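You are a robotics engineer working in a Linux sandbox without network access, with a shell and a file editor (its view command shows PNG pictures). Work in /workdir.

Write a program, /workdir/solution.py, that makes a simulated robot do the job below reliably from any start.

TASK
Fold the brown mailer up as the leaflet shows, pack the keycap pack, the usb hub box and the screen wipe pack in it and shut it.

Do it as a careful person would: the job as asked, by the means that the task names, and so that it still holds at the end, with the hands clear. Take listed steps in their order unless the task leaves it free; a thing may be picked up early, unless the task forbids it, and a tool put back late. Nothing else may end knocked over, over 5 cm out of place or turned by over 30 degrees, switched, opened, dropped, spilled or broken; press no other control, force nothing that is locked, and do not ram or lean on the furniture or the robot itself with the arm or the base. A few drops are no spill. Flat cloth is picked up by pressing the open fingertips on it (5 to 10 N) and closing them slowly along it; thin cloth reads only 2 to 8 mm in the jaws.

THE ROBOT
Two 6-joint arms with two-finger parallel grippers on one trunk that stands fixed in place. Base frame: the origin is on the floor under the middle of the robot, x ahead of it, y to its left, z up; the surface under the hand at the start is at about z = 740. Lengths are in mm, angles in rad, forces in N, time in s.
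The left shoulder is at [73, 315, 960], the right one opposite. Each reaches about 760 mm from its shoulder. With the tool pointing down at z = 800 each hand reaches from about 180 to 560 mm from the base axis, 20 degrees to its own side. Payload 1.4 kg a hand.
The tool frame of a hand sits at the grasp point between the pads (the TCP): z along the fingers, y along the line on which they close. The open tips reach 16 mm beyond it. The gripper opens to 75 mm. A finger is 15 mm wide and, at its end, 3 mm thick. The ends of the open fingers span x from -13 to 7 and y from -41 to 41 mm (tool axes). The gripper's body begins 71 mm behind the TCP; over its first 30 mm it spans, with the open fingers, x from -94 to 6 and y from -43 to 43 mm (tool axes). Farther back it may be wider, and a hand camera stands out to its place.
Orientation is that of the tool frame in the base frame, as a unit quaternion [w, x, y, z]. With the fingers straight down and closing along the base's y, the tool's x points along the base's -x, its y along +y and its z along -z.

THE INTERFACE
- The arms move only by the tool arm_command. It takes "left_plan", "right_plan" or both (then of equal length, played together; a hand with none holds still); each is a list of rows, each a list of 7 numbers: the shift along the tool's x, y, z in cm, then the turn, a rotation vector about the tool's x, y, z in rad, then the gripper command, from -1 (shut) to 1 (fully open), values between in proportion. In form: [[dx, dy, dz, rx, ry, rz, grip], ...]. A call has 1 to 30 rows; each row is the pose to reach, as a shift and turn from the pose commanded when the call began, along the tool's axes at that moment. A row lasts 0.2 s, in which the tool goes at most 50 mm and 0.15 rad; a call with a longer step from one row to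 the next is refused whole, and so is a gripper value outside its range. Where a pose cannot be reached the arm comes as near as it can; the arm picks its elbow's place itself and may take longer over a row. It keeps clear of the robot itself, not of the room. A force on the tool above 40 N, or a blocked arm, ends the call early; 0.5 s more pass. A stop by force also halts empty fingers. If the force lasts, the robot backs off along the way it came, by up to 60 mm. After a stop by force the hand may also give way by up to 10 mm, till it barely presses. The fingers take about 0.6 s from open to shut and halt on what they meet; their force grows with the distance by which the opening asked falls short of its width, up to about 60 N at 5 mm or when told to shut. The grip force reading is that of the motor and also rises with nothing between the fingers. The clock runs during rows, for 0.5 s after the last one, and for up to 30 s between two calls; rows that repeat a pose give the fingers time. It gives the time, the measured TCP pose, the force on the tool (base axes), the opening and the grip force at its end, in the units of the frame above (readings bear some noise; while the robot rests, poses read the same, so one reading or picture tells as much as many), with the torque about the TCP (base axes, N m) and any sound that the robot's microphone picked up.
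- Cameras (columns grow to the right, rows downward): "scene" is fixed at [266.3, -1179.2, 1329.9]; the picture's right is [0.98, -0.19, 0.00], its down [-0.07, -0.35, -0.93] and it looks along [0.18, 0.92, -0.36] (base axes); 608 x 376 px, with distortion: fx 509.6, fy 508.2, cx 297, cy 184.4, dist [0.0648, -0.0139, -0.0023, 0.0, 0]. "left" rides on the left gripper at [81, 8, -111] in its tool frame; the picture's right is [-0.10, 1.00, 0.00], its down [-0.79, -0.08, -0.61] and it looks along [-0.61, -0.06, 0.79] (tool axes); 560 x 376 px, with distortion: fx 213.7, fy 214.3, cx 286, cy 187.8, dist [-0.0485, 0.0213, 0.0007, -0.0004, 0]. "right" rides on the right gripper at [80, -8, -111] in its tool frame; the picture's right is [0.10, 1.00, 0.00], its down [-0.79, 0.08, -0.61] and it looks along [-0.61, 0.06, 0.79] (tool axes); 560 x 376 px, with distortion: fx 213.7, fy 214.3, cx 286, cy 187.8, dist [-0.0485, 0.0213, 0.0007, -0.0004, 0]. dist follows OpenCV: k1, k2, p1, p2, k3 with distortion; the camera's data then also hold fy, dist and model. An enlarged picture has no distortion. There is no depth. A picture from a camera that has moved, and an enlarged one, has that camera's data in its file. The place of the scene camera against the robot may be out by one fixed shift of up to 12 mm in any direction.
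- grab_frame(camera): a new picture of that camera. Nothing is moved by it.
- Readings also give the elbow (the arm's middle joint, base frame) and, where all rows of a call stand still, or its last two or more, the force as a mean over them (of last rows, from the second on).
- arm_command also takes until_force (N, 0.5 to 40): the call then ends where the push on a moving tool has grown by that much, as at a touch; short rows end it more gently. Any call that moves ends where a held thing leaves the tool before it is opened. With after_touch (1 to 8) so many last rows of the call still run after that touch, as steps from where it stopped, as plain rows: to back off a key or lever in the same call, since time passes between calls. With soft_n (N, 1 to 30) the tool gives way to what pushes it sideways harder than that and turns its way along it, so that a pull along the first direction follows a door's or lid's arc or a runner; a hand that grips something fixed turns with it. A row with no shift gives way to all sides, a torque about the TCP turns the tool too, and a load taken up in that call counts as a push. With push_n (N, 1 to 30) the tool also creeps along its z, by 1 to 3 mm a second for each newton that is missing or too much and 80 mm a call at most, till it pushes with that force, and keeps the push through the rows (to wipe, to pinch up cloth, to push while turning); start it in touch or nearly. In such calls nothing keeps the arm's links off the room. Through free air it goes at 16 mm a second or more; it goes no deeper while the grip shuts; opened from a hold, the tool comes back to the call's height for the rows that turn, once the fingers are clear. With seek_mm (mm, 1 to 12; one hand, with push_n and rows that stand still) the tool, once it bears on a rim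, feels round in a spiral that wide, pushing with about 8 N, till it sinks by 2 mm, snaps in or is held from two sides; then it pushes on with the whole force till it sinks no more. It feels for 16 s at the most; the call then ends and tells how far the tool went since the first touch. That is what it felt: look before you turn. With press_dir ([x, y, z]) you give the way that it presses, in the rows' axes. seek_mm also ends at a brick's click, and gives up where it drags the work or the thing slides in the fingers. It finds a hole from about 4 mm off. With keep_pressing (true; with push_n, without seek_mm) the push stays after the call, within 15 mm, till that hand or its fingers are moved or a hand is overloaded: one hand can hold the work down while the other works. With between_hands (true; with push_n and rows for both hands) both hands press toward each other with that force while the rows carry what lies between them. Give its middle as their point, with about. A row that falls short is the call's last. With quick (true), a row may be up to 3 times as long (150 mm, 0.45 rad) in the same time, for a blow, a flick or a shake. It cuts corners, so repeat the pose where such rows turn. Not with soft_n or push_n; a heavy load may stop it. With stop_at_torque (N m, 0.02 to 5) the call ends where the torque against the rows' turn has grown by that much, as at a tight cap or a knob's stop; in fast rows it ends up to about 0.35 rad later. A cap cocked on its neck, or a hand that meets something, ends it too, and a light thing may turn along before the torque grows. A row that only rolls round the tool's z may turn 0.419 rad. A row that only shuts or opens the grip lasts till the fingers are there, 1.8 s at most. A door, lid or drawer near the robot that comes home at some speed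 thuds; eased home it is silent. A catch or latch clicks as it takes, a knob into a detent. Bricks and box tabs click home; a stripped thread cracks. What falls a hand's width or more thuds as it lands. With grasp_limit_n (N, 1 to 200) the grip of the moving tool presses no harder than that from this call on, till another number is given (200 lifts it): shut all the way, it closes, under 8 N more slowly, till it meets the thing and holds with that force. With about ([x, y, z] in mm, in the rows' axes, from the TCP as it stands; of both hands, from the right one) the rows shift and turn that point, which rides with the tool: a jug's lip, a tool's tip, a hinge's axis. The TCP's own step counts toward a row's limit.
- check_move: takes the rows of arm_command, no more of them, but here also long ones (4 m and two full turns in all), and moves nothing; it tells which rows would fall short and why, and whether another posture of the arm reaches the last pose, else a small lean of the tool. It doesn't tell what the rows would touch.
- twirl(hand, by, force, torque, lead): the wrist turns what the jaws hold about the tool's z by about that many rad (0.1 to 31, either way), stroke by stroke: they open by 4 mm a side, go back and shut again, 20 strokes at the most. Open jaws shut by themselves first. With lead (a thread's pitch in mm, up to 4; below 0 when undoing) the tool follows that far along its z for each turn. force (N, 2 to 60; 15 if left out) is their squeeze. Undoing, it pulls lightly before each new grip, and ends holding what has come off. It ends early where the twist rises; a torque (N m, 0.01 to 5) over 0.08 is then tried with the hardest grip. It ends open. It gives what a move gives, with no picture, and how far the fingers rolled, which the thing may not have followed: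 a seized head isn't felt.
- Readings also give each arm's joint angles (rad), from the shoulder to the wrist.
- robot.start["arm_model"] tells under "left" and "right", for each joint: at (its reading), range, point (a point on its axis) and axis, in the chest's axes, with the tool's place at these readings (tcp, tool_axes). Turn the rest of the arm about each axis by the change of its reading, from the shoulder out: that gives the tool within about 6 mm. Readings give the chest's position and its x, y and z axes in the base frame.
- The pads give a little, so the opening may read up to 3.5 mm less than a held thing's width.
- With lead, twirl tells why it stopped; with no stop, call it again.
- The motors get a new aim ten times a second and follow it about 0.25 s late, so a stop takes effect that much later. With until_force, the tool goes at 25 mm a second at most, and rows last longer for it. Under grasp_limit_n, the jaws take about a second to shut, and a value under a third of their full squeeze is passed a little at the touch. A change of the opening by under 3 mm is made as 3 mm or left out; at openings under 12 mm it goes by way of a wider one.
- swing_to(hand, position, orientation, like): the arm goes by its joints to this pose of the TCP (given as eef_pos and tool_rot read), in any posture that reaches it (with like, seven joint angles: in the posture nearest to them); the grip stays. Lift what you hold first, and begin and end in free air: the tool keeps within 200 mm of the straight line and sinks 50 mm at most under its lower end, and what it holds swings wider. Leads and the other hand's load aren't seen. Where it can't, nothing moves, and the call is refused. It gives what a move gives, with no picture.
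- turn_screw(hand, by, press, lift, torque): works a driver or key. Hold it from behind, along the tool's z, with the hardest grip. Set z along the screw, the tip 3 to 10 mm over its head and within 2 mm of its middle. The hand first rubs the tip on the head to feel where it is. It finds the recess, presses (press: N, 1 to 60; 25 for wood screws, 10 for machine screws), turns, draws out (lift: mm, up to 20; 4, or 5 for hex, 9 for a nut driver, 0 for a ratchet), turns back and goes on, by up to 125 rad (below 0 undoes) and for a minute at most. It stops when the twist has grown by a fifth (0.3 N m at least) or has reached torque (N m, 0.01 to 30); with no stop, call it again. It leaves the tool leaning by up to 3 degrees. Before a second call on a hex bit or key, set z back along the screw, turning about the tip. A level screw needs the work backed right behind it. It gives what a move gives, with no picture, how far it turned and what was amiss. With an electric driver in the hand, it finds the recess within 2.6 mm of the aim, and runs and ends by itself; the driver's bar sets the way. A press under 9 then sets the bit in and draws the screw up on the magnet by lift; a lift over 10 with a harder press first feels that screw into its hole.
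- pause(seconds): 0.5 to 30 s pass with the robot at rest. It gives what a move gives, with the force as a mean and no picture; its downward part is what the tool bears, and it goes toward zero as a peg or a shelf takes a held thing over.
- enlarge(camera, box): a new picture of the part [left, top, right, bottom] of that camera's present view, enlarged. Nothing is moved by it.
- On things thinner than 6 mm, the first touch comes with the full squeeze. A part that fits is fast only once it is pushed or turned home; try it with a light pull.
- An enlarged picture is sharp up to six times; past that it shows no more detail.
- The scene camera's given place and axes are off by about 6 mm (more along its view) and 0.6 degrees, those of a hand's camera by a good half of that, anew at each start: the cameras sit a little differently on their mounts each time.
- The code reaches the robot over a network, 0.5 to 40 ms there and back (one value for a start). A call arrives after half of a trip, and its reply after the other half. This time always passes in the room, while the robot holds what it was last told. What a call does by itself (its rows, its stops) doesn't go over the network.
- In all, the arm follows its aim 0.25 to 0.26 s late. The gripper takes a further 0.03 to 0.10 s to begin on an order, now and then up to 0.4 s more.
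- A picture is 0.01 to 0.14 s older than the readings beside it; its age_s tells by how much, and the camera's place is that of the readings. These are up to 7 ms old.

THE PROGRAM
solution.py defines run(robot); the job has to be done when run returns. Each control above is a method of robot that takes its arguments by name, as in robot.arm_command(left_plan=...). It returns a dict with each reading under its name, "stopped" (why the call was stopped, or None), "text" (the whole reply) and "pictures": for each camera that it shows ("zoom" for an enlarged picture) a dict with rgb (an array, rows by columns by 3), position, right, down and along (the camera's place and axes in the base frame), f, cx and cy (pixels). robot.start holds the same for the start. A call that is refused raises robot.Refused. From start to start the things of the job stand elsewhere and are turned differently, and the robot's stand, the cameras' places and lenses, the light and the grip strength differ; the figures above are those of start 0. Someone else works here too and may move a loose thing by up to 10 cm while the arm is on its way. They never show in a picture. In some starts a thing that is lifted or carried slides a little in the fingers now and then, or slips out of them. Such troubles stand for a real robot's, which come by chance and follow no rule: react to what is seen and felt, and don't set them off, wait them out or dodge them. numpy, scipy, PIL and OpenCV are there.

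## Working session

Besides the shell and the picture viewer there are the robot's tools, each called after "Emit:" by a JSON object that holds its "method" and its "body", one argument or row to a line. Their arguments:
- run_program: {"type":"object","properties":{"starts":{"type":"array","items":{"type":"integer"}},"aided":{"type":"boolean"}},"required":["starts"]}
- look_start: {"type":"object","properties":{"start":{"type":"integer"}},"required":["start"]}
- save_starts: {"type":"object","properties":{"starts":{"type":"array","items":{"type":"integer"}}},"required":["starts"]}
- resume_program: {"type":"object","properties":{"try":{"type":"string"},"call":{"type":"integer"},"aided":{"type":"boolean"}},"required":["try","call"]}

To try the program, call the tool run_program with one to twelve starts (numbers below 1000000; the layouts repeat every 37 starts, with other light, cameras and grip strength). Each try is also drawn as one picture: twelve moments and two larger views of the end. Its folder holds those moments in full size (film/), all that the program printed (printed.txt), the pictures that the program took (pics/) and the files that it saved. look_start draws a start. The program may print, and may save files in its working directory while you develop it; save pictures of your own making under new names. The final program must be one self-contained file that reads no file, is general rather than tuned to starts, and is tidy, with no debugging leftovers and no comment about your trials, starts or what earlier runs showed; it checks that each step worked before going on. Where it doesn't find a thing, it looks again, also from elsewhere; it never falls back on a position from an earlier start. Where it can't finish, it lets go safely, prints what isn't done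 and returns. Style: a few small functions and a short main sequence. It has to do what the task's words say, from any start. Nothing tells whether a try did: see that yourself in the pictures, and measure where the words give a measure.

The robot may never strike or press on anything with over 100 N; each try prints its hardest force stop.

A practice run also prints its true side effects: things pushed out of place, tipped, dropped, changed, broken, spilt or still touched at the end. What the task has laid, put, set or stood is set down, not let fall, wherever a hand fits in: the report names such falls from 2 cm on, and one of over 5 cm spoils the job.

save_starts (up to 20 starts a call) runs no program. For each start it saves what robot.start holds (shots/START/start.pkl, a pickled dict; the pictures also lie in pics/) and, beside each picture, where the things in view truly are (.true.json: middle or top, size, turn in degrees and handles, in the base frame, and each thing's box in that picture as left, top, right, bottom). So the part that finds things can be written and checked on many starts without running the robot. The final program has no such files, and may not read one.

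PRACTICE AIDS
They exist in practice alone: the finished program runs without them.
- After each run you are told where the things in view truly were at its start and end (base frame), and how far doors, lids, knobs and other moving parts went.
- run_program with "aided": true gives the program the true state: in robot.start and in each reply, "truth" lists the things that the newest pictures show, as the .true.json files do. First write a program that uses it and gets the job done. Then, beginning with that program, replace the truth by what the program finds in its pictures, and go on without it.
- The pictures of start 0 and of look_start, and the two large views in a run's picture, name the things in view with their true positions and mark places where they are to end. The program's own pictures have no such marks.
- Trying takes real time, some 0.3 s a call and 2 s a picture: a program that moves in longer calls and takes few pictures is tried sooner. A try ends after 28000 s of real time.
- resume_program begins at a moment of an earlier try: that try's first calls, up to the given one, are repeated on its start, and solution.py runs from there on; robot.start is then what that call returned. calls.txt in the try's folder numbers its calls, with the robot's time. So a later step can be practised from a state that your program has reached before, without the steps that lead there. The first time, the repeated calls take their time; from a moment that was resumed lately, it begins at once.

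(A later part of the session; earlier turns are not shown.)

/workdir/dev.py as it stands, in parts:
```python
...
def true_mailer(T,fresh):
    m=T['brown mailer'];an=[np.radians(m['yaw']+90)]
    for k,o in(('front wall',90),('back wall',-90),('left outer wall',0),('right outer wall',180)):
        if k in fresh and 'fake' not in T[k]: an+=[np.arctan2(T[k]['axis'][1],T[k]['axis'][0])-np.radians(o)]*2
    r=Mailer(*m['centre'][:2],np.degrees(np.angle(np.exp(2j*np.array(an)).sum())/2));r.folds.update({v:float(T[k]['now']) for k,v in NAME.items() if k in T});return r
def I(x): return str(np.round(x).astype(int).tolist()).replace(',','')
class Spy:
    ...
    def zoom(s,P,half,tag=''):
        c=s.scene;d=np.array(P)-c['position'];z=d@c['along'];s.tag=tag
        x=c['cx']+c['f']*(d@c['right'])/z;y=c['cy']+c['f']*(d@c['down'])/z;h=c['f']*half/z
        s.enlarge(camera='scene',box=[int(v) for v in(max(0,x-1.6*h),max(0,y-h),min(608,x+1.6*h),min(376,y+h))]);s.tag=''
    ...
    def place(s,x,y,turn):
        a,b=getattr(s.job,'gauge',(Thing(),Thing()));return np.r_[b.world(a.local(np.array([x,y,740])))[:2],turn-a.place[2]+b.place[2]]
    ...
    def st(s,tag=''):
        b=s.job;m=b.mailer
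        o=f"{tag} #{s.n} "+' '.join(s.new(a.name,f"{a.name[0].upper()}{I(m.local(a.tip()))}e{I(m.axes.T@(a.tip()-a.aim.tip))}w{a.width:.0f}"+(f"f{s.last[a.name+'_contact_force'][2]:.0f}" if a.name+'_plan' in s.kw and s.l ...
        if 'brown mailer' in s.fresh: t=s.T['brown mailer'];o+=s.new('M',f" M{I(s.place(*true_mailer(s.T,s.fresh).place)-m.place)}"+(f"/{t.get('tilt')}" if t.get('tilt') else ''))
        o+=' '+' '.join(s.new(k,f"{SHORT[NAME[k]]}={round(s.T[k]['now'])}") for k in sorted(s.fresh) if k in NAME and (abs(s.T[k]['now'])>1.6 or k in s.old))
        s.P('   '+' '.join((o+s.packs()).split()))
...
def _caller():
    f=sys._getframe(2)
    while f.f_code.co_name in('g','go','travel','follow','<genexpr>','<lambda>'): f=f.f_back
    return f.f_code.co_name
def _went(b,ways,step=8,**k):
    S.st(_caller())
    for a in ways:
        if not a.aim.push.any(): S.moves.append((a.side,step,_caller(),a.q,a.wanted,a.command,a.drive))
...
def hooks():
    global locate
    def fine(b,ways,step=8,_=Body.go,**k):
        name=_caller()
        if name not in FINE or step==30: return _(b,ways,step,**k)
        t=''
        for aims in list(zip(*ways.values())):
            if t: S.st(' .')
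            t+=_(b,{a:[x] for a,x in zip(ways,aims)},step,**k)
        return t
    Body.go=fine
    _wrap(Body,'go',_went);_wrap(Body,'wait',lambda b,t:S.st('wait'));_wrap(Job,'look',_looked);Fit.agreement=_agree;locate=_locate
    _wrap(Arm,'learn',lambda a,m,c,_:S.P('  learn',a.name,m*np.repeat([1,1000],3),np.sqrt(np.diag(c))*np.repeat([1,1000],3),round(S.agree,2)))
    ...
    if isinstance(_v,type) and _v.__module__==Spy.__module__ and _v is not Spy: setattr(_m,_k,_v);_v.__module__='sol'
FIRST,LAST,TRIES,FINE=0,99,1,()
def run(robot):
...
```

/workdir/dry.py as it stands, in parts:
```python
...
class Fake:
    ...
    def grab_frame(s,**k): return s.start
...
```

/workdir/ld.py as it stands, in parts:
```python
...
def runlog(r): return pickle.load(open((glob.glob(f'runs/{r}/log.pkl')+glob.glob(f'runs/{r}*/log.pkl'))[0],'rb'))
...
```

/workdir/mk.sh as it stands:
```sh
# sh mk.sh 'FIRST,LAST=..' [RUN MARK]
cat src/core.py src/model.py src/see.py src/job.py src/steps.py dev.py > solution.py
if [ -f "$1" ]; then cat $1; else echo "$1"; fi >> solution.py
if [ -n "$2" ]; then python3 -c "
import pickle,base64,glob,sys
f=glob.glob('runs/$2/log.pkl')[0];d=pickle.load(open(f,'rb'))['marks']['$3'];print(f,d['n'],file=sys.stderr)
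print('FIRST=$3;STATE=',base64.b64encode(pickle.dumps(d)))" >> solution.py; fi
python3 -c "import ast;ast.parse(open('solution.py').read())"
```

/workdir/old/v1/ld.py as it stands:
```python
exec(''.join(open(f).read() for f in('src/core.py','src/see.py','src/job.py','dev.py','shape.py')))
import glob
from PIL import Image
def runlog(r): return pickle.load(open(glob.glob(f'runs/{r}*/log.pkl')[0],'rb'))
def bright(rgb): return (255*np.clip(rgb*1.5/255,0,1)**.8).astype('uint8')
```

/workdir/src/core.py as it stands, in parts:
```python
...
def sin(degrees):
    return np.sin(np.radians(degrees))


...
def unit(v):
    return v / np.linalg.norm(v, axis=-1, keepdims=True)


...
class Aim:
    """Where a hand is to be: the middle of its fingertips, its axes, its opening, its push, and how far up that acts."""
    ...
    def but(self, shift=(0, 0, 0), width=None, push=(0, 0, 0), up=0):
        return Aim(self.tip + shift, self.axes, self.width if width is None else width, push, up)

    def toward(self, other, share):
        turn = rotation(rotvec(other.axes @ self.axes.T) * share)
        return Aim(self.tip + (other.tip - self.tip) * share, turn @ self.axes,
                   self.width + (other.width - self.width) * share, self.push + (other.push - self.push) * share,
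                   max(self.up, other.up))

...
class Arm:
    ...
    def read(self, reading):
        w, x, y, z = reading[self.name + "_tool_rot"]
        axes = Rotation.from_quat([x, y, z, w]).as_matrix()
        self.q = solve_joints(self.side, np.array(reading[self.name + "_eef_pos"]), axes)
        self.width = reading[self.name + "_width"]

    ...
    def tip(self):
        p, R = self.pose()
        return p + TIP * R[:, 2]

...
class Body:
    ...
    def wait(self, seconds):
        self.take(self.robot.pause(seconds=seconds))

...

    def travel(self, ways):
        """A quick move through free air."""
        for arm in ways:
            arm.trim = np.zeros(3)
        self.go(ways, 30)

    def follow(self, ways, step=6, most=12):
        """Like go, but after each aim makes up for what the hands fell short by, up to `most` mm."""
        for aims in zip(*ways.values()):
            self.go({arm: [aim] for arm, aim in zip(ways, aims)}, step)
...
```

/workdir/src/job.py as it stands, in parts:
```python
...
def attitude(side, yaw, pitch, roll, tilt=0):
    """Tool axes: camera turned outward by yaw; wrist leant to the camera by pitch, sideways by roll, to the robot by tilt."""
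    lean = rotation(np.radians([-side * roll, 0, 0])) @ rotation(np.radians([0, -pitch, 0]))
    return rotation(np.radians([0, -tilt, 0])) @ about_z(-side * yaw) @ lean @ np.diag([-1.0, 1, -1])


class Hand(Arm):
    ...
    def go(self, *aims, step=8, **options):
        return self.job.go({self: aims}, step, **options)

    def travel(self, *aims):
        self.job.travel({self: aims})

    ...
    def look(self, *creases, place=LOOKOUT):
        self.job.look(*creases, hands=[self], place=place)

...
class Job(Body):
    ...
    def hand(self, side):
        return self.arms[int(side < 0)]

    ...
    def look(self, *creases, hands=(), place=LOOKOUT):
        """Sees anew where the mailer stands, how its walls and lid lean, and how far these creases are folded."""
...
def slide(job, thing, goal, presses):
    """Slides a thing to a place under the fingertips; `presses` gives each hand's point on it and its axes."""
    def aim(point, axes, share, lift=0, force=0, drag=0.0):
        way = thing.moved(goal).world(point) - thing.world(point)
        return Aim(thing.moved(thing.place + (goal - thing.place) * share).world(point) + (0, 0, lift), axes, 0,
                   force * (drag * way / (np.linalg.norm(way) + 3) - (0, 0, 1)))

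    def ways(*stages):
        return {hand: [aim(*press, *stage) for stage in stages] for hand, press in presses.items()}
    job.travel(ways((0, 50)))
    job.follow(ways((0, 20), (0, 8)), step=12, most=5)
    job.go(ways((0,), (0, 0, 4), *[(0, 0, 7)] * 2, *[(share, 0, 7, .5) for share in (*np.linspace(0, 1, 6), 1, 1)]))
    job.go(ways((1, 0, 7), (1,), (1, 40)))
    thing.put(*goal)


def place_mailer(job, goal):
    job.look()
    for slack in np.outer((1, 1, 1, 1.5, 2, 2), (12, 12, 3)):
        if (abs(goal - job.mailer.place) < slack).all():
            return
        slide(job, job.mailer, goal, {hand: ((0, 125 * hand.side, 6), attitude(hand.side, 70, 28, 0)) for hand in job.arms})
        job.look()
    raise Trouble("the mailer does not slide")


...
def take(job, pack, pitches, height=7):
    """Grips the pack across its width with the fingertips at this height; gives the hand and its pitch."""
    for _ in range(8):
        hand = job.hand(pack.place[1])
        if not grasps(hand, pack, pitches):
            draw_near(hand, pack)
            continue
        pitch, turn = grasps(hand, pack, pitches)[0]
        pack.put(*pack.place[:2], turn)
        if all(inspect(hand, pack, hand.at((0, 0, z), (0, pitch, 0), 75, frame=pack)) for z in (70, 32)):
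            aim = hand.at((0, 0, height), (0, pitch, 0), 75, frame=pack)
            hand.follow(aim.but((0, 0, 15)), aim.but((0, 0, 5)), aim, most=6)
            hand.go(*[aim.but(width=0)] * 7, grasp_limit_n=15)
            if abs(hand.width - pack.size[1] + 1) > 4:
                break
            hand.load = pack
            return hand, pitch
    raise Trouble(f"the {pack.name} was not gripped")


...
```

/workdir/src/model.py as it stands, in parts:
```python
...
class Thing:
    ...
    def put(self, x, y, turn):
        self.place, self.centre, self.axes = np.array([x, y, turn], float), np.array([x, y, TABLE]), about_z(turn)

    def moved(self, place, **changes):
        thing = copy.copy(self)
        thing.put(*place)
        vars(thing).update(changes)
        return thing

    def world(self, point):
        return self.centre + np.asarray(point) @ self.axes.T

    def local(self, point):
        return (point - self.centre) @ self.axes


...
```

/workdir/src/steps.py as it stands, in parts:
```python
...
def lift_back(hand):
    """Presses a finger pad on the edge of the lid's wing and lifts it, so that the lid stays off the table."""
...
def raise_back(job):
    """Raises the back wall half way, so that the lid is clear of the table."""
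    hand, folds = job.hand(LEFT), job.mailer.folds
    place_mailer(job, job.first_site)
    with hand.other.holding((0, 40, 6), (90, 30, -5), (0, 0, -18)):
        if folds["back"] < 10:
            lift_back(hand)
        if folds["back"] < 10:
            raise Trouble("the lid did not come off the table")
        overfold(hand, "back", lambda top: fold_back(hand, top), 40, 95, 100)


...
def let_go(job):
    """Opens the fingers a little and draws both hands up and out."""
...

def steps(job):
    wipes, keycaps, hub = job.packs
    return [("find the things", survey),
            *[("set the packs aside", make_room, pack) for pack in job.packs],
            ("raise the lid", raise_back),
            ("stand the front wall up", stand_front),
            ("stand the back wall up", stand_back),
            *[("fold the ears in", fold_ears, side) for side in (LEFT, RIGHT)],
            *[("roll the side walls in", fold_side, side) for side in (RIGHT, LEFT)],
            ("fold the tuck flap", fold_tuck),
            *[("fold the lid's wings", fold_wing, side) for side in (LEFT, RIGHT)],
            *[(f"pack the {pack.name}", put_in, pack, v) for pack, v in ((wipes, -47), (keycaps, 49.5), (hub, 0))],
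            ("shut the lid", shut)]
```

```bash
cd /workdir && cat > x.py <<'EOF'
def test(b):
    S.st=lambda *a:None
    def tm():
        S.grab_frame(camera='scene');return S.place(*true_mailer(S.T,S.fresh).place)
    def sl(goal,att,w=0,F=7,step=8,pt=(0,125),drag=.5):
        m=b.mailer;p0=tm();m.put(*p0);goal=p0+goal
        def aim(h,share,lift=0,f=0,d=0):
            P=(pt[0],pt[1]*h.side,3+6.5*abs(sin(att[1]))+w/2*abs(sin(att[2])));way=m.moved(goal).world(P)-m.world(P)
            return Aim(m.moved(p0+(goal-p0)*share).world(P)+(0,0,lift),attitude(h.side,*att),w,f*(d*unit(way)-(0,0,1)))
        W=lambda *s:{h:[aim(h,*x) for x in s] for h in b.arms}
        b.travel(W((0,30)));b.go(W((0,),(0,0,F/2),(0,0,F),(0,0,F)));t0=[h.tip() for h in b.arms]
        b.go(W(*[(s,0,F,drag) for s in (0,.5,1,1)]),step);t1=[h.tip() for h in b.arms];fs=[I(S.last[h.name+'_contact_force']) for h in b.arms]
        b.go({h:[Aim(h.tip()+(0,0,z),h.aim.axes,w) for z in (0,25)] for h in b.arms});p1=tm()
        S.P(att,w,F,step,pt,'got',I(p1-p0),'tips',[I(y-x) for x,y in zip(t0,t1)],'card',[I(m.moved(p1).world(m.local(x))-x) for x in t0],fs)
    sl((0,30,35),(70,5,0))
    k=1
    for kw in (dict(att=(70,28,0)),dict(att=(70,28,0)),dict(att=(70,0,0)),dict(att=(70,0,0),w=40),dict(att=(70,-12,0)),dict(att=(70,45,0)),dict(att=(70,28,0),w=40),dict(att=(70,28,0),F=3),dict(att=(70,28,0),F=14),dict(att=(70,28,0),step=3),dict(att=(70,28,0),step=20),dict(att=(10,28,0)),dict(att=(10,28,0)),dict(att=(70,28,0),pt=(0,190)),dict(att=(70,28,15))):
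        sl((50*k,0,0),**kw);k=-k
EOF
sh mk.sh x.py 058_start22 4
```

```text
runs/058_start22/log.pkl 75
```

Emit:
{"method": "resume_program", "body": {
  "try": "058_start22",
  "call": 75,
  "aided": true
}}

```text
start 22: the program ran to its end; ended at 131 s after 33 calls; force stops 0; side effects: none; picture: runs/059_start22/film.png
truly, at the start (base frame, mm): brown mailer middle [364.0, -45.0, 741.0], turned -126.0 degrees; keycap pack middle [312.0, 177.0, 749.0], turned 174.0 degrees; brown mailer inside top [367.0, -47.0, 743.0], turned -126.0 degrees; usb hub box middle [451.0, 283.0, 749.0], turned -73.0 degrees; screen wipe pack middle [393.0, -349.0, 748.0], turned -38.0 degrees; brown mailer right outer wall middle [290.0, -146.0, 741.0], turned to -0.0 degrees (shut 90.0, open 0.0); brown mailer left front ear middle [362.0, 99.0, 741.0], turned to -0.0 degrees (shut 90.0, open 0.0); brown mailer right wall top middle [269.0, -174.0, 741.0], turned to 0.0 degrees (shut 90.0, open 0.0); brown mailer right front ear middle [226.0, -86.0, 741.0], turned to -0.0 degrees (shut 90.0, open 0.0); brown mailer right back ear middle [366.0, -189.0, 741.0], turned to 0.0 degrees (shut 90.0, open 0.0); brown mailer front wall middle [293.0, 7.0, 741.0], turned to 0.0 degrees (shut 90.0, open 0.0); brown mailer right inner wall middle [249.0, -201.0, 741.0], turned to 0.0 degrees (shut 90.0, open 0.0); brown mailer back wall middle [435.0, -97.0, 741.0], turned to -0.0 degrees (shut 90.0, open 0.0); brown mailer left wall top middle [458.0, 84.0, 741.0], turned to 0.0 degrees (shut 90.0, open 0.0); brown mailer left inner wall middle [479.0, 112.0, 741.0], turned to 0.0 degrees (shut 90.0, open 0.0); brown mailer left outer wall middle [438.0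, 56.0, 741.0], turned to -0.0 degrees (shut 90.0, open 0.0)
truly, at the end (base frame, mm): brown mailer middle [386.0, -16.0, 742.0], turned -106.0 degrees; keycap pack middle [297.0, 303.0, 749.0], turned 124.0 degrees; brown mailer inside top [390.0, -17.0, 743.0], turned -106.0 degrees; usb hub box middle [451.0, 283.0, 749.0], turned -73.0 degrees; screen wipe pack middle [324.0, -374.0, 748.0], turned 46.0 degrees; brown mailer left outer wall middle [421.0, 104.0, 742.0], turned to -0.0 degrees (shut 90.0, open 0.0); brown mailer right outer wall middle [351.0, -136.0, 742.0], turned to -0.0 degrees (shut 90.0, open 0.0); brown mailer left wall top middle [430.0, 138.0, 742.0], turned to 0.2 degrees (shut 90.0, open 0.0); brown mailer right wall top middle [342.0, -169.0, 742.0], turned to 0.1 degrees (shut 90.0, open 0.0); brown mailer right inner wall middle [332.0, -202.0, 742.0], turned to -0.0 degrees (shut 90.0, open 0.0); brown mailer left inner wall middle [440.0, 171.0, 742.0], turned to 0.0 degrees (shut 90.0, open 0.0); brown mailer right front ear middle [271.0, -102.0, 742.0], turned to 0.0 degrees (shut 90.0, open 0.0); brown mailer left front ear middle [335.0, 119.0, 742.0], turned to 0.0 degrees (shut 90.0, open 0.0); brown mailer left back ear middle [501.0, 71.0, 742.0], turned to 0.0 degrees (shut 90.0, open 0.0); brown mailer right back ear middle [437.0, -150.0, 742.0], turned to 0.0 degrees (shut 90.0, open 0.0); brown mailer front wall middle [302.0, 8.0, 742.0], turned to 0.0 degrees (shut 90.0, open 0.0)
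truly, parts that move: brown mailer right outer wall turns from 90 (shut) to 0 (open) degrees: -0 at the start, -0 to -0 on the way, -0 at the end; brown mailer left front ear turns from 90 (shut) to 0 (open) degrees: -0 at the start, -0 to -0 on the way, 0 at the end; brown mailer right wall top turns from 90 (shut) to 0 (open) degrees: 0 at the start, 0 to 0.1 on the way, 0.1 at the end; brown mailer right front ear turns from 90 (shut) to 0 (open) degrees: -0 at the start, -0 to -0 on the way, 0 at the end; brown mailer right back ear turns from 90 (shut) to 0 (open) degrees: 0 at the start, 0 to 0 on the way, 0 at the end; brown mailer front wall turns from 90 (shut) to 0 (open) degrees: 0 at the start, 0 to 0 on the way, 0 at the end; brown mailer right inner wall turns from 90 (shut) to 0 (open) degrees: 0 at the start, 0 to 0 on the way, -0 at the end; brown mailer back wall turns from 90 (shut) to 0 (open) degrees: -0 at the start, -0 to -0 on the way, -0 at the end
```

```bash
cd /workdir && cat runs/059*/out.txt | tr -d "'," | cut -c1-200
```

```text
(70 5 0) 0 7 8 (0 125) got [11 28 22] tips [[-70 55 0] [73 10 0]] card [[-32 47 0] [56 7 0]] [[8 -4 4] [-10 -3 9]]
(70 28 0) 0 7 8 (0 125) got [38 2 -2] tips [[55 -2 0] [41 3 0]] card [[43 1 0] [33 3 0]] [[-9 1 8] [-11 0 12]]
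(70 28 0) 0 7 8 (0 125) got [-37 -1 1] tips [[-48 1 0] [-49 -2 0]] card [[-38 0 0] [-36 -1 0]] [[9 0 4] [7 0 4]]
(70 0 0) 0 7 8 (0 125) got [47 1 -1] tips [[58 0 0] [57 3 0]] card [[48 1 0] [46 1 0]] [[-14 3 9] [-11 -3 9]]
(70 0 0) 40 7 8 (0 125) got [-38 -1 1] tips [[-51 -3 1] [-50 0 0]] card [[-39 0 0] [-37 -1 0]] [[8 -3 4] [9 2 3]]
! 107 left hand out of reach approached as far as the arm can: row 2 (row 2: the arm would meet the other arm; short by 5.0 mm and 0.07 rad)
! 107 right hand out of reach approached as far as the arm can: row 2 (row 2: the arm would meet the other arm; short by 6.0 mm and 0.052 rad)
== FAIL Trouble(a move fell short) [run:1288 test:1314 sl:1307 travel:256 fine:1264 go:250 play:280]
```

```bash
cd /workdir && sed -i 's/dict(att=(70,28,0)),dict(att=(70,28,0)),dict(att=(70,0,0)),dict(att=(70,0,0),w=40),dict(att=(70,-12,0)),//; s/^    k=1/    k=-1/; s/sl((0,30,35),(70,5,0))/sl((30,30,45),(70,25,0))/' x.py && sh mk.sh x.py 058_start22 4
```

```text
runs/058_start22/log.pkl 75
```

Emit:
{"method": "resume_program", "body": {
  "try": "058_start22",
  "call": 75,
  "aided": true
}}

```text
start 22: the program ran to its end; ended at 179 s after 66 calls; force stops 0; side effects: none; picture: runs/060_start22/film.png
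truly, at the start (base frame, mm): brown mailer middle [364.0, -45.0, 741.0], turned -126.0 degrees; keycap pack middle [312.0, 177.0, 749.0], turned 174.0 degrees; brown mailer inside top [367.0, -47.0, 743.0], turned -126.0 degrees; usb hub box middle [451.0, 283.0, 749.0], turned -73.0 degrees; screen wipe pack middle [393.0, -349.0, 748.0], turned -38.0 degrees; brown mailer right outer wall middle [290.0, -146.0, 741.0], turned to -0.0 degrees (shut 90.0, open 0.0); brown mailer left front ear middle [362.0, 99.0, 741.0], turned to -0.0 degrees (shut 90.0, open 0.0); brown mailer right wall top middle [269.0, -174.0, 741.0], turned to 0.0 degrees (shut 90.0, open 0.0); brown mailer right front ear middle [226.0, -86.0, 741.0], turned to -0.0 degrees (shut 90.0, open 0.0); brown mailer right back ear middle [366.0, -189.0, 741.0], turned to 0.0 degrees (shut 90.0, open 0.0); brown mailer front wall middle [293.0, 7.0, 741.0], turned to 0.0 degrees (shut 90.0, open 0.0); brown mailer right inner wall middle [249.0, -201.0, 741.0], turned to 0.0 degrees (shut 90.0, open 0.0); brown mailer back wall middle [435.0, -97.0, 741.0], turned to -0.0 degrees (shut 90.0, open 0.0); brown mailer left wall top middle [458.0, 84.0, 741.0], turned to 0.0 degrees (shut 90.0, open 0.0); brown mailer left inner wall middle [479.0, 112.0, 741.0], turned to 0.0 degrees (shut 90.0, open 0.0); brown mailer left outer wall middle [438.0, 56.0, 741.0], turned to -0.0 degrees (shut 90.0, open 0.0)
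truly, at the end (base frame, mm): brown mailer middle [426.0, -6.0, 742.0], turned -96.0 degrees; keycap pack middle [297.0, 303.0, 749.0], turned 124.0 degrees; brown mailer inside top [430.0, -7.0, 743.0], turned -96.0 degrees; usb hub box middle [451.0, 283.0, 749.0], turned -73.0 degrees; screen wipe pack middle [324.0, -374.0, 748.0], turned 46.0 degrees; brown mailer left outer wall middle [438.0, 118.0, 741.0], turned to -0.0 degrees (shut 90.0, open 0.0); brown mailer right outer wall middle [413.0, -131.0, 741.0], turned to -0.0 degrees (shut 90.0, open 0.0); brown mailer left wall top middle [442.0, 153.0, 742.0], turned to 0.1 degrees (shut 90.0, open 0.0); brown mailer right wall top middle [410.0, -165.0, 742.0], turned to 0.1 degrees (shut 90.0, open 0.0); brown mailer left inner wall middle [445.0, 187.0, 742.0], turned to 0.0 degrees (shut 90.0, open 0.0); brown mailer right inner wall middle [406.0, -199.0, 742.0], turned to 0.0 degrees (shut 90.0, open 0.0); brown mailer left back ear middle [524.0, 99.0, 742.0], turned to 0.0 degrees (shut 90.0, open 0.0); brown mailer right back ear middle [501.0, -129.0, 742.0], turned to 0.0 degrees (shut 90.0, open 0.0); brown mailer right front ear middle [328.0, -112.0, 742.0], turned to 0.0 degrees (shut 90.0, open 0.0); brown mailer left front ear middle [351.0, 117.0, 742.0], turned to 0.0 degrees (shut 90.0, open 0.0); brown mailer back wall middle [514.0, -15.0, 742.0], turned to -0.0 degrees (shut 90.0, open 0.0)
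truly, parts that move: brown mailer right outer wall turns from 90 (shut) to 0 (open) degrees: -0 at the start, -0 to -0 on the way, -0 at the end; brown mailer left front ear turns from 90 (shut) to 0 (open) degrees: -0 at the start, -0 to -0 on the way, 0 at the end; brown mailer right wall top turns from 90 (shut) to 0 (open) degrees: 0 at the start, -0.1 to 0.2 on the way, 0.1 at the end; brown mailer right front ear turns from 90 (shut) to 0 (open) degrees: -0 at the start, -0 to -0 on the way, 0 at the end; brown mailer right back ear turns from 90 (shut) to 0 (open) degrees: 0 at the start, 0 to 0 on the way, 0 at the end; brown mailer front wall turns from 90 (shut) to 0 (open) degrees: 0 at the start, 0 to 0 on the way, 0 at the end; brown mailer right inner wall turns from 90 (shut) to 0 (open) degrees: 0 at the start, 0 to 0.1 on the way, 0 at the end; brown mailer back wall turns from 90 (shut) to 0 (open) degrees: -0 at the start, -0 to -0 on the way, -0 at the end
```

```bash
cd /workdir && cat runs/060*/out.txt | tr -d "'," | cut -c1-200 | sed 's/\]\] \[\[.*//'
```

```text
(70 25 0) 0 7 8 (0 125) got [19 32 27] tips [[-64 54 0] [87 10 0]] card [[-36 53 0] [77 9 0
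(70 45 0) 0 7 8 (0 125) got [-13 4 4] tips [[-47 2 0] [-56 2 0]] card [[-22 4 0] [-4 3 0
(70 28 0) 40 7 8 (0 125) got [42 0 1] tips [[53 1 0] [56 0 0]] card [[40 0 0] [45 0 0
(70 28 0) 0 3 8 (0 125) got [-30 0 0] tips [[-43 3 0] [-44 -1 0]] card [[-31 0 0] [-29 0 0
(70 28 0) 0 14 8 (0 125) got [37 1 -1] tips [[48 1 0] [41 1 0]] card [[39 1 0] [34 1 0
(70 28 0) 0 7 3 (0 125) got [-41 0 0] tips [[-48 1 0] [-48 0 0]] card [[-42 0 0] [-40 0 0
(70 28 0) 0 7 20 (0 125) got [39 3 -1] tips [[55 1 0] [43 4 0]] card [[41 3 0] [36 3 0
(10 28 0) 0 7 8 (0 125) got [-40 -1 0] tips [[-48 2 1] [-50 -3 1]] card [[-40 -1 0] [-40 -1 0
(10 28 0) 0 7 8 (0 125) got [43 2 0] tips [[54 0 0] [51 3 0]] card [[43 2 0] [43 2 0
(70 28 0) 0 7 8 (0 190) got [-34 -2 0] tips [[-50 0 1] [-46 -3 0]] card [[-34 -2 0] [-34 -2 0
(70 28 15) 0 7 8 (0 125) got [39 1 -1] tips [[51 0 -1] [44 0 0]] card [[42 1 0] [36 1 0
```

```bash
cd /workdir && cat > t11.py <<'EOF'
exec(open('ld.py').read())
import sys
np.set_printoptions(precision=1)
for r in sys.argv[1:]:
  D=runlog(r);M=[m for m in D['moves'] if m[2] in('look','survey','search','inspect','holding') or (m[1]==30)]
  for sd in(1,-1):
    o=''
    X=[m for m in M if m[0]==sd]
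    q,w,c,d=[np.array([m[k] for m in X]) for k in(3,4,5,6)]
    for j in range(5):
        e=(q-w)[:,j]*1000;A=np.c_[d[:,j],np.ones(len(d))];k=np.linalg.lstsq(A,e,rcond=None)[0]
        o+=f' | {k[0]:5.1f}{k[1]:5.1f} {np.sqrt((e**2).mean()):4.1f}>{(e-A@k).std():4.1f}'
    print(r[-8:],sd,len(X),o)
EOF
python3 t11.py 056_start0 058_start0 058_start17 058_start22
```

```text
6_start0 1 26  |   2.3  1.3  4.3> 3.4 |   5.7 -3.1  6.9> 2.5 |  -0.6  2.9  5.6> 4.8 |  -8.8 -1.5 14.2>11.2 |  -4.7 -1.1  7.0> 5.1
6_start0 -1 28  |   2.9  1.0  4.4> 3.3 |   7.4 -2.2  8.8> 4.7 |  -2.1  2.0  6.9> 5.9 | -11.3 -3.9 16.3>11.0 |  -9.6 -2.5 10.7> 4.9
8_start0 1 14  |   3.8  2.2  5.4> 2.7 |   4.7 -0.1  7.4> 6.0 |  -1.7  4.9  7.5> 5.6 |  -7.0 -0.7 14.1>12.2 |  -3.8 -0.9  7.8> 6.7
8_start0 -1 12  |   3.2  0.6  4.1> 2.6 |   6.2 -2.2  7.1> 3.4 |  -1.5  2.1  6.8> 6.3 |  -4.5 -3.7 10.7> 8.7 |  -6.1 -2.3  9.7> 7.3
_start17 1 15  |   3.6 -2.4  6.3> 4.0 |   7.0 -2.7  8.9> 6.0 |  -0.0  3.2  6.5> 5.7 |  -4.2 -0.5 10.0> 9.1 |  -5.2  2.2 10.2> 8.6
_start17 -1 8  |   0.3  0.9  5.2> 5.1 |   7.3 -2.3  8.1> 2.6 |   0.0  2.8  5.4> 4.7 |   2.9 -9.0 10.1> 6.0 |  -7.5  0.1  9.3> 5.8
_start22 1 22  |   3.5 -1.4  5.1> 3.4 |   9.9 -2.4 10.7> 4.6 |   0.8  2.8  6.3> 5.7 |  -6.5  1.2 12.4>10.8 |  -1.8  1.8  6.2> 5.6
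_start22 -1 23  |   2.4 -0.9  4.0> 3.1 |   5.8 -2.1  8.1> 5.5 |  -1.9  4.1  9.3> 8.2 | -11.3 -3.5 16.6>12.7 |  -2.4  0.5  6.3> 5.9
```

```bash
cd /workdir && cat > ed.py <<'EOF'
import glob
def rep(a,b,n=1):
    hit=[f for f in glob.glob('src/*.py')+['dev.py'] if a in open(f).read()]
    assert len(hit)==1,(a[:60],hit)
    s=open(hit[0]).read();assert n==0 or s.count(a)==n,(a[:60],s.count(a));open(hit[0],'w').write(s.replace(a,b))
def fn(name,text):
    """replace a top-level function or a method by text"""
    import ast
    hit=[]
    for f in glob.glob('src/*.py'):
        t=ast.parse(open(f).read())
        for n in t.body:
            for m,full in [(n,getattr(n,'name',''))]+([(m,n.name+'.'+getattr(m,'name','')) for m in n.body] if isinstance(n,ast.ClassDef) else []):
                if full==name: hit.append((f,min([m.lineno]+[d.lineno for d in m.decorator_list]),m.end_lineno))
    assert len(hit)==1,(name,hit)
    f,a,b=hit[0];L=open(f).read().split('\n');L[a-1:b]=text.strip('\n').split('\n') if text else [];open(f,'w').write('\n'.join(L))
EOF
python3 - <<'EOF'
from ed import *
fn('Body.travel','''
    def travel(self, ways):
        """A quick move through free air that eases off at its end."""
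        eased = {}
        for arm, (*before, last) in ways.items():
            arm.trim = np.zeros(3)
            eased[arm] = before + [[arm.aim, *before][-1].toward(last, share) for share in (.8, .92, .98, 1)]
        self.go(eased, 30)
''')
rep("(*np.linspace(0, 1, 6), 1, 1)]))\n    job.go(ways((1, 0, 7), (1,), (1, 40)))","(*np.linspace(0, 1, 6), end, end)]), 6)\n    job.go(ways((end, 0, 7), (end,), (end, 40)))")
rep("    job.travel(ways((0, 50)))\n","    end = 1.15  # the fingertips slip a little\n    job.travel(ways((0, 50)))\n")
rep("attitude(hand.side, 70, 28, 0)","attitude(hand.side, 70, 26, 0)")
rep("            hand.go(*[aim.but(width=0)] * 7, grasp_limit_n=15)\n","            hand.go(*[aim.but(width=0)] * 7, grasp_limit_n=15)\n            job.wait(1.5)\n")
rep('''        if folds["back"] < 10:
            lift_back(hand)
        if folds["back"] < 10:''','''        if folds["back"] < 5:
            lift_back(hand)
        if folds["back"] < 5:''')
rep('''def steps(job):''','''def attempt(job, step, *arguments):
    """Does a step; where it goes wrong, lets go, looks and begins it again."""
    for tries_left in (3, 2, 1, 0):
        try:
            if tries_left < 3 and step is not survey:
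                job.look()
            return step(job, *arguments)
        except (Trouble, job.robot.Refused):
            let_go(job)
            if not tries_left:
                raise


def steps(job):''')
rep("""    S.st(_caller())
""","""    if step<30 or _caller() not in('look','search','survey','inspect','slide','holding'): S.st(_caller())
""")
rep("lambda b,t:S.st('wait')","lambda b,t:t>1 and S.st('wait')")
rep("    global locate\n","    global locate,let_go\n    def let_go(b,_=let_go):\n        e=sys.exc_info()[1]\n        if e: S.P('== RETRY',repr(e),[f'{f.name}:{f.lineno}' for f in traceback.extract_tb(e.__traceback__) if f.name not in('g','fine','go','play','attempt')]);S.zoom(b.mailer.world((0,0,80)),200,'fail')\n        _(b)\n")
rep("FIRST,LAST,TRIES,FINE=0,99,1,()","FIRST,LAST,TRIES,FINE=0,99,4,()")
rep("('g','go','travel'","('g','fine','go','travel'")
EOF
sh mk.sh "LAST=10;FINE=('fold_back',)"
```

```text
(no output)
```

Emit:
{"method": "run_program", "body": {
  "starts": [0,17,22],
  "aided": true
}}

```text
start 0: the program ran to its end; ended at 398 s after 242 calls; force stops 0; side effects: none; picture: runs/061_start0/film.png
truly, at the start (base frame, mm): brown mailer middle [417.0, 91.0, 741.0], turned -55.0 degrees; keycap pack middle [545.0, 467.0, 749.0], turned 97.0 degrees; brown mailer inside top [420.0, 93.0, 743.0], turned -55.0 degrees; usb hub box middle [441.0, 410.0, 749.0], turned 167.0 degrees; screen wipe pack middle [451.0, -262.0, 748.0], turned -85.0 degrees; brown mailer front wall middle [345.0, 40.0, 741.0], turned to 0.0 degrees (shut 90.0, open 0.0); brown mailer right front ear middle [412.0, -53.0, 741.0], turned to -0.0 degrees (shut 90.0, open 0.0); brown mailer left front ear middle [279.0, 135.0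, 741.0], turned to -0.0 degrees (shut 90.0, open 0.0); brown mailer right outer wall middle [489.0, -11.0, 741.0], turned to -0.0 degrees (shut 90.0, open 0.0); brown mailer left outer wall middle [344.0, 193.0, 741.0], turned to -0.0 degrees (shut 90.0, open 0.0); brown mailer right wall top middle [509.0, -40.0, 741.0], turned to 0.0 degrees (shut 90.0, open 0.0); brown mailer left wall top middle [324.0, 221.0, 741.0], turned to 0.0 degrees (shut 90.0, open 0.0); brown mailer right inner wall middle [529.0, -68.0, 741.0], turned to 0.0 degrees (shut 90.0, open 0.0); brown mailer back wall middle [489.0, 142.0, 741.0], turned to -0.0 degrees (shut 90.0, open 0.0); brown mailer left inner wall middle [304.0, 249.0, 741.0], turned to 0.0 degrees (shut 90.0, open 0.0); brown mailer right back ear middle [554.0, 47.0, 741.0], turned to 0.0 degrees (shut 90.0, open 0.0)
truly, at the end (base frame, mm): brown mailer middle [376.0, 3.0, 741.0], turned -88.0 degrees; keycap pack middle [545.0, 467.0, 749.0], turned 97.0 degrees; brown mailer inside top [380.0, 3.0, 743.0], turned -88.0 degrees; usb hub box middle [441.0, 410.0, 749.0], turned 167.0 degrees; screen wipe pack middle [469.0, -296.0, 748.0], turned 10.0 degrees; brown mailer left lid wing middle [525.0, 112.0, 811.0], turned to 1.3 degrees (shut 90.0, open 0.0); brown mailer lid middle [528.0, 7.0, 811.0], turned to -0.3 degrees (shut 90.0, open 0.0); brown mailer back wall middle [458.0, 5.0, 760.0], turned to 36.0 degrees (shut 90.0, open 0.0); brown mailer left back ear middle [453.0, 120.0, 759.0], turned to 0.0 degrees (shut 90.0, open 0.0); brown mailer left outer wall middle [372.0, 128.0, 742.0], turned to 0.1 degrees (shut 90.0, open 0.0); brown mailer tuck flap middle [596.0, 9.0, 858.0], turned to -1.3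 degrees (shut 90.0, open 0.0); brown mailer right wall top middle [381.0, -157.0, 742.0], turned to 0.1 degrees (shut 90.0, open 0.0); brown mailer left wall top middle [371.0, 162.0, 742.0], turned to 0.1 degrees (shut 90.0, open 0.0); brown mailer right inner wall middle [382.0, -191.0, 742.0], turned to -0.0 degrees (shut 90.0, open 0.0); brown mailer right outer wall middle [380.0, -122.0, 742.0], turned to 0.1 degrees (shut 90.0, open 0.0); brown mailer right front ear middle [293.0, -115.0, 742.0], turned to 0.0 degrees (shut 90.0, open 0.0)
truly, parts that move: brown mailer front wall turns from 90 (shut) to 0 (open) degrees: 0 at the start, 0 to 0 on the way, 0 at the end; brown mailer right front ear turns from 90 (shut) to 0 (open) degrees: -0 at the start, -0 to -0 on the way, 0 at the end; brown mailer left front ear turns from 90 (shut) to 0 (open) degrees: -0 at the start, -0 to -0 on the way, 0 at the end; brown mailer right outer wall turns from 90 (shut) to 0 (open) degrees: -0 at the start, -0 to 0.1 on the way, 0.1 at the end; brown mailer left outer wall turns from 90 (shut) to 0 (open) degrees: -0 at the start, -0 to 0.1 on the way, 0.1 at the end; brown mailer right wall top turns from 90 (shut) to 0 (open) degrees: 0 at the start, 0 to 0.1 on the way, 0.1 at the end; brown mailer left wall top turns from 90 (shut) to 0 (open) degrees: 0 at the start, 0 to 0.1 on the way, 0.1 at the end; brown mailer right inner wall turns from 90 (shut) to 0 (open) degrees: 0 at the start, 0 to 0 on the way, -0 at the end

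start 17: the program ran to its end; ended at 601 s after 380 calls; force stops 0; side effects: none; picture: runs/061_start17/film.png
truly, at the start (base frame, mm): brown mailer middle [300.0, -132.0, 741.0], turned -70.0 degrees; keycap pack middle [249.0, 213.0, 749.0], turned 20.0 degrees; brown mailer inside top [304.0, -131.0, 743.0], turned -70.0 degrees; usb hub box middle [436.0, 147.0, 749.0], turned 71.0 degrees; screen wipe pack middle [332.0, -454.0, 748.0], turned 136.0 degrees; brown mailer right wall top middle [354.0, -283.0, 741.0], turned to 0.0 degrees (shut 90.0, open 0.0); brown mailer right inner wall middle [366.0, -315.0, 741.0], turned to 0.0 degrees (shut 90.0, open 0.0); brown mailer left wall top middle [245.0, 18.0, 741.0], turned to 0.0 degrees (shut 90.0, open 0.0); brown mailer left outer wall middle [257.0, -15.0, 741.0], turned to -0.0 degrees (shut 90.0, open 0.0); brown mailer left inner wall middle [234.0, 50.0, 741.0], turned to 0.0 degrees (shut 90.0, open 0.0); brown mailer right outer wall middle [342.0, -250.0, 741.0], turned to -0.0 degrees (shut 90.0, open 0.0); brown mailer left back ear middle [342.0, 5.0, 741.0], turned to 0.0 degrees (shut 90.0, open 0.0); brown mailer right back ear middle [420.0, -211.0, 741.0], turned to 0.0 degrees (shut 90.0, open 0.0); brown mailer right front ear middle [257.0, -270.0, 741.0], turned to -0.0 degrees (shut 90.0, open 0.0); brown mailer left front ear middle [179.0, -54.0, 741.0], turned to -0.0 degrees (shut 90.0, open 0.0); brown mailer left lid wing middle [428.0, 26.0, 741.0], turned to 0.0 degrees (shut 90.0, open 0.0)
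truly, at the end (base frame, mm): brown mailer middle [357.0, -10.0, 741.0], turned -87.0 degrees; keycap pack middle [298.0, 334.0, 749.0], turned -51.0 degrees; brown mailer inside top [361.0, -10.0, 743.0], turned -87.0 degrees; usb hub box middle [460.0, 292.0, 749.0], turned -11.0 degrees; screen wipe pack middle [332.0, -454.0, 748.0], turned 136.0 degrees; brown mailer left lid wing middle [497.0, 97.0, 821.0], turned to 36.8 degrees (shut 90.0, open 0.0); brown mailer lid middle [510.0, -3.0, 809.0], turned to -0.3 degrees (shut 90.0, open 0.0); brown mailer back wall middle [439.0, -6.0, 760.0], turned to 35.2 degrees (shut 90.0, open 0.0); brown mailer left back ear middle [432.0, 109.0, 759.0], turned to 0.0 degrees (shut 90.0, open 0.0); brown mailer left outer wall middle [351.0, 115.0, 742.0], turned to 0.1 degrees (shut 90.0, open 0.0); brown mailer tuck flap middle [578.0, 1.0, 856.0], turned to -1.2 degrees (shut 90.0, open 0.0); brown mailer left wall top middle [349.0, 150.0, 742.0], turned to 0.1 degrees (shut 90.0, open 0.0); brown mailer right wall top middle [365.0, -170.0, 742.0], turned to 0.2 degrees (shut 90.0, open 0.0); brown mailer right inner wall middle [366.0, -204.0, 742.0], turned to -0.0 degrees (shut 90.0, open 0.0); brown mailer right outer wall middle [363.0, -135.0, 742.0], turned to 0.0 degrees (shut 90.0, open 0.0); brown mailer front wall middle [269.0, -14.0, 742.0], turned to 0.0 degrees (shut 90.0, open 0.0)
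truly, parts that move: brown mailer right wall top turns from 90 (shut) to 0 (open) degrees: 0 at the start, 0 to 0.2 on the way, 0.2 at the end; brown mailer right inner wall turns from 90 (shut) to 0 (open) degrees: 0 at the start, 0 to 0 on the way, -0 at the end; brown mailer left wall top turns from 90 (shut) to 0 (open) degrees: 0 at the start, 0 to 0.1 on the way, 0.1 at the end; brown mailer left outer wall turns from 90 (shut) to 0 (open) degrees: -0 at the start, -0 to 0.1 on the way, 0.1 at the end; brown mailer left inner wall turns from 90 (shut) to 0 (open) degrees: 0 at the start, 0 to 0 on the way, -0 at the end; brown mailer right outer wall turns from 90 (shut) to 0 (open) degrees: -0 at the start, -0 to -0 on the way, 0 at the end; brown mailer left back ear turns from 90 (shut) to 0 (open) degrees: 0 at the start, 0 to 0 on the way, 0 at the end; brown mailer right back ear turns from 90 (shut) to 0 (open) degrees: 0 at the start, 0 to 0 on the way, 0 at the end

start 22: the program ran to its end; ended at 509 s after 322 calls; force stops 0; side effects: none; picture: runs/061_start22/film.png
truly, at the start (base frame, mm): brown mailer middle [364.0, -45.0, 741.0], turned -126.0 degrees; keycap pack middle [312.0, 177.0, 749.0], turned 174.0 degrees; brown mailer inside top [367.0, -47.0, 743.0], turned -126.0 degrees; usb hub box middle [451.0, 283.0, 749.0], turned -73.0 degrees; screen wipe pack middle [393.0, -349.0, 748.0], turned -38.0 degrees; brown mailer right outer wall middle [290.0, -146.0, 741.0], turned to -0.0 degrees (shut 90.0, open 0.0); brown mailer left front ear middle [362.0, 99.0, 741.0], turned to -0.0 degrees (shut 90.0, open 0.0); brown mailer right wall top middle [269.0, -174.0, 741.0], turned to 0.0 degrees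 (shut 90.0, open 0.0); brown mailer right front ear middle [226.0, -86.0, 741.0], turned to -0.0 degrees (shut 90.0, open 0.0); brown mailer right back ear middle [366.0, -189.0, 741.0], turned to 0.0 degrees (shut 90.0, open 0.0); brown mailer front wall middle [293.0, 7.0, 741.0], turned to 0.0 degrees (shut 90.0, open 0.0); brown mailer right inner wall middle [249.0, -201.0, 741.0], turned to 0.0 degrees (shut 90.0, open 0.0); brown mailer back wall middle [435.0, -97.0, 741.0], turned to -0.0 degrees (shut 90.0, open 0.0); brown mailer left wall top middle [458.0, 84.0, 741.0], turned to 0.0 degrees (shut 90.0, open 0.0); brown mailer left inner wall middle [479.0, 112.0, 741.0], turned to 0.0 degrees (shut 90.0, open 0.0); brown mailer left outer wall middle [438.0, 56.0, 741.0], turned to -0.0 degrees (shut 90.0, open 0.0)
truly, at the end (base frame, mm): brown mailer middle [370.0, -16.0, 741.0], turned -91.0 degrees; keycap pack middle [295.0, 304.0, 749.0], turned 125.0 degrees; brown mailer inside top [374.0, -16.0, 743.0], turned -91.0 degrees; usb hub box middle [458.0, 305.0, 749.0], turned -8.0 degrees; screen wipe pack middle [382.0, -375.0, 748.0], turned -1.0 degrees; brown mailer left lid wing middle [512.0, 85.0, 825.0], turned to 21.5 degrees (shut 90.0, open 0.0); brown mailer lid middle [516.0, -18.0, 819.0], turned to 0.3 degrees (shut 90.0, open 0.0); brown mailer back wall middle [451.0, -17.0, 762.0], turned to 40.7 degrees (shut 90.0, open 0.0); brown mailer left back ear middle [452.0, 98.0, 761.0], turned to 0.0 degrees (shut 90.0, open 0.0); brown mailer tuck flap middle [579.0, -20.0, 872.0], turned to -1.4 degrees (shut 90.0, open 0.0); brown mailer left outer wall middle [372.0, 109.0, 742.0], turned to 0.1 degrees (shut 90.0, open 0.0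); brown mailer right wall top middle [367.0, -176.0, 742.0], turned to 0.1 degrees (shut 90.0, open 0.0); brown mailer left wall top middle [373.0, 144.0, 742.0], turned to 0.1 degrees (shut 90.0, open 0.0); brown mailer right outer wall middle [368.0, -141.0, 742.0], turned to 0.2 degrees (shut 90.0, open 0.0); brown mailer right inner wall middle [366.0, -210.0, 742.0], turned to -0.0 degrees (shut 90.0, open 0.0); brown mailer right front ear middle [281.0, -129.0, 742.0], turned to 0.0 degrees (shut 90.0, open 0.0)
truly, parts that move: brown mailer right outer wall turns from 90 (shut) to 0 (open) degrees: -0 at the start, -0 to 0.2 on the way, 0.2 at the end; brown mailer left front ear turns from 90 (shut) to 0 (open) degrees: -0 at the start, -0 to -0 on the way, 0 at the end; brown mailer right wall top turns from 90 (shut) to 0 (open) degrees: 0 at the start, 0 to 0.1 on the way, 0.1 at the end; brown mailer right front ear turns from 90 (shut) to 0 (open) degrees: -0 at the start, -0 to -0 on the way, 0 at the end; brown mailer right back ear turns from 90 (shut) to 0 (open) degrees: 0 at the start, 0 to 0 on the way, 0 at the end; brown mailer front wall turns from 90 (shut) to 0 (open) degrees: 0 at the start, 0 to 0 on the way, 0 at the end; brown mailer right inner wall turns from 90 (shut) to 0 (open) degrees: 0 at the start, 0 to 0 on the way, -0 at the end; brown mailer back wall turns from 90 (shut) to 0 (open) degrees: -0 at the start, -0 to 83.6 on the way, 40.7 at the end
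```

```bash
cd /workdir; for s in 0 17 22; do grep -E "^(==|!)" runs/061_start$s/out.txt | sed -n '5,$p'| cut -c1-170; echo; done
```

```text
== 4 raise the lid call 57 t=79
== 5 stand the front wall up call 117 t=187
== RETRY Trouble('the front wall did not come off the table') ['stand_front:957']
== RETRY Trouble('the front wall did not come off the table') ['stand_front:957']
== RETRY Trouble('the front wall did not come off the table') ['stand_front:957']
== RETRY Trouble('the front wall did not come off the table') ['stand_front:957']
== FAIL Trouble('the front wall did not come off the table') ['run:1312', 'attempt:1170', 'stand_front:957']

== 4 raise the lid call 80 t=109
== RETRY Trouble('the back crease stays at 24 degrees') ['raise_back:910', 'overfold:851']
== 5 stand the front wall up call 216 t=332
== RETRY Trouble('the front wall did not come off the table') ['stand_front:957']
== RETRY Trouble('the front wall did not come off the table') ['stand_front:957']
== RETRY Trouble('the front wall did not come off the table') ['stand_front:957']
== RETRY Trouble('the front wall did not come off the table') ['stand_front:957']
== FAIL Trouble('the front wall did not come off the table') ['run:1312', 'attempt:1170', 'stand_front:957']

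== 4 raise the lid call 91 t=124
== RETRY Trouble('the back crease stays at 26 degrees') ['raise_back:910', 'overfold:851']
== 5 stand the front wall up call 208 t=318
== RETRY Trouble('the front wall did not come off the table') ['stand_front:957']
== RETRY Trouble('the front wall did not come off the table') ['stand_front:957']
== RETRY Trouble('the front wall did not come off the table') ['stand_front:957']
== RETRY Trouble('the front wall did not come off the table') ['stand_front:957']
== FAIL Trouble('the front wall did not come off the table') ['run:1312', 'attempt:1170', 'stand_front:957']
```

```bash
cd /workdir && sed -n '/lift_back/,/== 5/p' runs/061_start22/out.txt | head -48 | cut -c1-120; for s in 0 17; do echo; grep -B2 -A1 lift_front runs/061_start$s/out.txt | head -9 | cut -c1-150; done
```

```text
   lift_back #124 L[191 88 25]e[-4 1 -3]w69 R[-3 -41 3]e[-3 -2 -3]w0 M[-1 1 0]
   lift_back #125 L[189 84 7]e[4 1 5]w69 R[-3 -42 3]e[-3 -2 -3]w0
   lift_back #127 L[73 83 101]e[-29 -2 -27]w69 B=8
   wait #128 L[73 83 102]e[-29 -2 -27]w69
   lift_back #129 L[176 91 94]e[1 0 0]w69 Lid=-2
 look l #132 [334 4 -1] a=0.96 err[1.1 0.3 0.6] B=7(8)
   fold_back #133 L[196 96 58]e[-1 3 -5]w69 R[-2 -43 3]e[-3 -2 -3]w0 M[-1 0 -1]
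   fold_back #134 L[199 90 16]e[1 1 -1]w69 B=5
   . #135 L[185 84 16]e[1 0 0]w69 B=6
   . #136 L[185 83 15]e[0 -1 0]w70
   . #137 L[184 83 15]e[0 -1 0]w70
   . #138 L[173 84 55]e[-1 0 1]w70 B=18 lw=3 Lid=2
   . #139 L[165 85 74]e[1 0 0]w69 B=25 lw=5 Lid=5
   . #140 L[152 86 92]e[1 1 -1]w69 B=31 lw=7 Lid=8
   . #141 L[136 87 108]e[2 1 -1]w69 B=38 lw=8 Lid=10
   . #142 L[116 90 123]e[1 1 0]w69 B=48
   . #143 L[96 92 133]e[2 1 0]w69 B=56 lw=7
   . #144 L[73 98 138]e[2 4 -3]w69 B=66
   . #145 L[49 100 142]e[1 4 -2]w69 B=75 lw=6
   . #146 L[29 102 149]e[6 3 2]w69 B=82 lw=9 Lid=7 T=-2
   fold_back #147 L[-13 106 135]e[-11 4 -10]w69 B=27
   wait #148 L[-14 106 136]e[-13 4 -9]w69
   . #149
   . #150 L[0 104 136]e[-14 4 -11]w69
   . #151 L[14 103 132]e[-15 4 -14]w69
   . #152 L[29 100 130]e[-15 3 -14]w69 lw=0
   . #153 L[42 99 127]e[-17 4 -16]w69
   . #154 L[55 97 125]e[-18 3 -15]w69
   . #155 L[106 90 122]e[-4 -1 -3]w69 Lid=0
   . #156 L[136 90 108]e[-1 0 -3]w69 T=-1
   fold_back #157 L[161 102 138]e[0 -1 0]w69
 look l #160 [334 4 -2] a=0.92 err[0.8 0.2 0.3] B=26(27) Lid=2(-0)
== RETRY Trouble('the back crease stays at 26 degrees') ['raise_back:910', 'overfold:851']
   let_go #162 L[-30 152 202]e[0 0 0]w0 R[-6 -71 171]e[0 1 1]w20 M[-2 0 0]
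 look 0 #167 [333 2 -2] a=0.96 err[ 1.1 -1.7 0.4] B=26(27)
 look 0 #172 [333 3 -2] a=0.95 err[ 1.1 -0.8 0.1] B=26(27)
   holding #174 L[-31 148 198]e[0 -1 -2]w0 R[-1 -43 25]e[-1 -3 -6]w0 M[-1 1 0]
   holding #175 R[1 -41 17]e[1 -1 3]w0
   holding #176 R[-3 -45 3]e[-3 -5 -3]w0f22
 look l #179 [333 4 -2] a=0.92 err[1.2 0.7 0.2] B=26(27)
   fold_back #180 L[166 96 101]e[-1 1 0]w68 R[-3 -47 3]e[-3 -5 -3]w0 M[-1 -1 0]
   fold_back #181 L[184 89 57]e[1 -1 -2]w68
   . #182 L[171 88 51]e[1 3 -2]w68 B=26 lw=1
   . #183 L[170 87 50]e[0 3 -2]w69
   . #184 L[170 87 50]e[0 2 -3]w69
   . #185 L[149 88 82]e[0 3 -3]w69 B=41
   . #186 L[134 89 95]e[-2 3 -2]w69 R[-3 -46 3]e[-3 -5 -3]w0 B=48 lw=3 Lid=2
   . #187 L[118 91 105]e[-4 3 -2]w69 B=54 lw=4

   holding #137 L[15 13 2]e[-5 3 -4]w0f26
 look r #140 [365 -5 2] a=0.97 err[-0.3 -0.4 0.1] B=36(36) Lid=-1(-0)
   lift_front #141 L[15 14 2]e[-5 3 -4]w0 R[-111 -43 26]e[-1 -1 -1]w36 M[0 0 0]
   lift_front #142 L[16 14 2]e[-5 3 -4]w0 R[-100 -44 6]e[1 -2 4]w37
   lift_front #143 L[16 14 2]e[-4 3 -4]w0 R[-21 -42 49]e[54 0 0]w36 M[1 -1 1]
   wait #144 R[-22 -42 49]e[53 0 0]w36
   lift_front #145 R[-81 -44 56]e[1 -2 -1]w36
 look r #148 [366 -5 3] a=0.97 err[-0. 0.3 -0.1] F=1(0) B=36(36) Lid=-0(-0)
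--

   holding #255 L[14 13 1]e[-6 3 -5]w0f26
 look r #258 [355 -3 4] a=0.94 err[ 1.5 -2.9 0.2] B=41(35) Lid=-8(-0) lw=0(37)
   lift_front #259 L[14 14 1]e[-6 3 -5]w0 R[-113 -46 24]e[-3 -4 -3]w36 M[-1 3 0]
   lift_front #260 R[-100 -45 5]e[2 -3 3]w37f10
   lift_front #261 L[14 14 1]e[-6 2 -5]w0 R[-22 -41 50]e[54 1 2]w36
   wait #262 R[-23 -41 51]e[53 1 2]w36
   lift_front #263 R[-81 -47 58]e[0 -5 1]w36
 look r #266 [355 -2 4] a=0.94 err[ 0.8 -2.2 0.4] F=3(0) B=40(35) Lid=-6(-0) lw=0(37)
--
```

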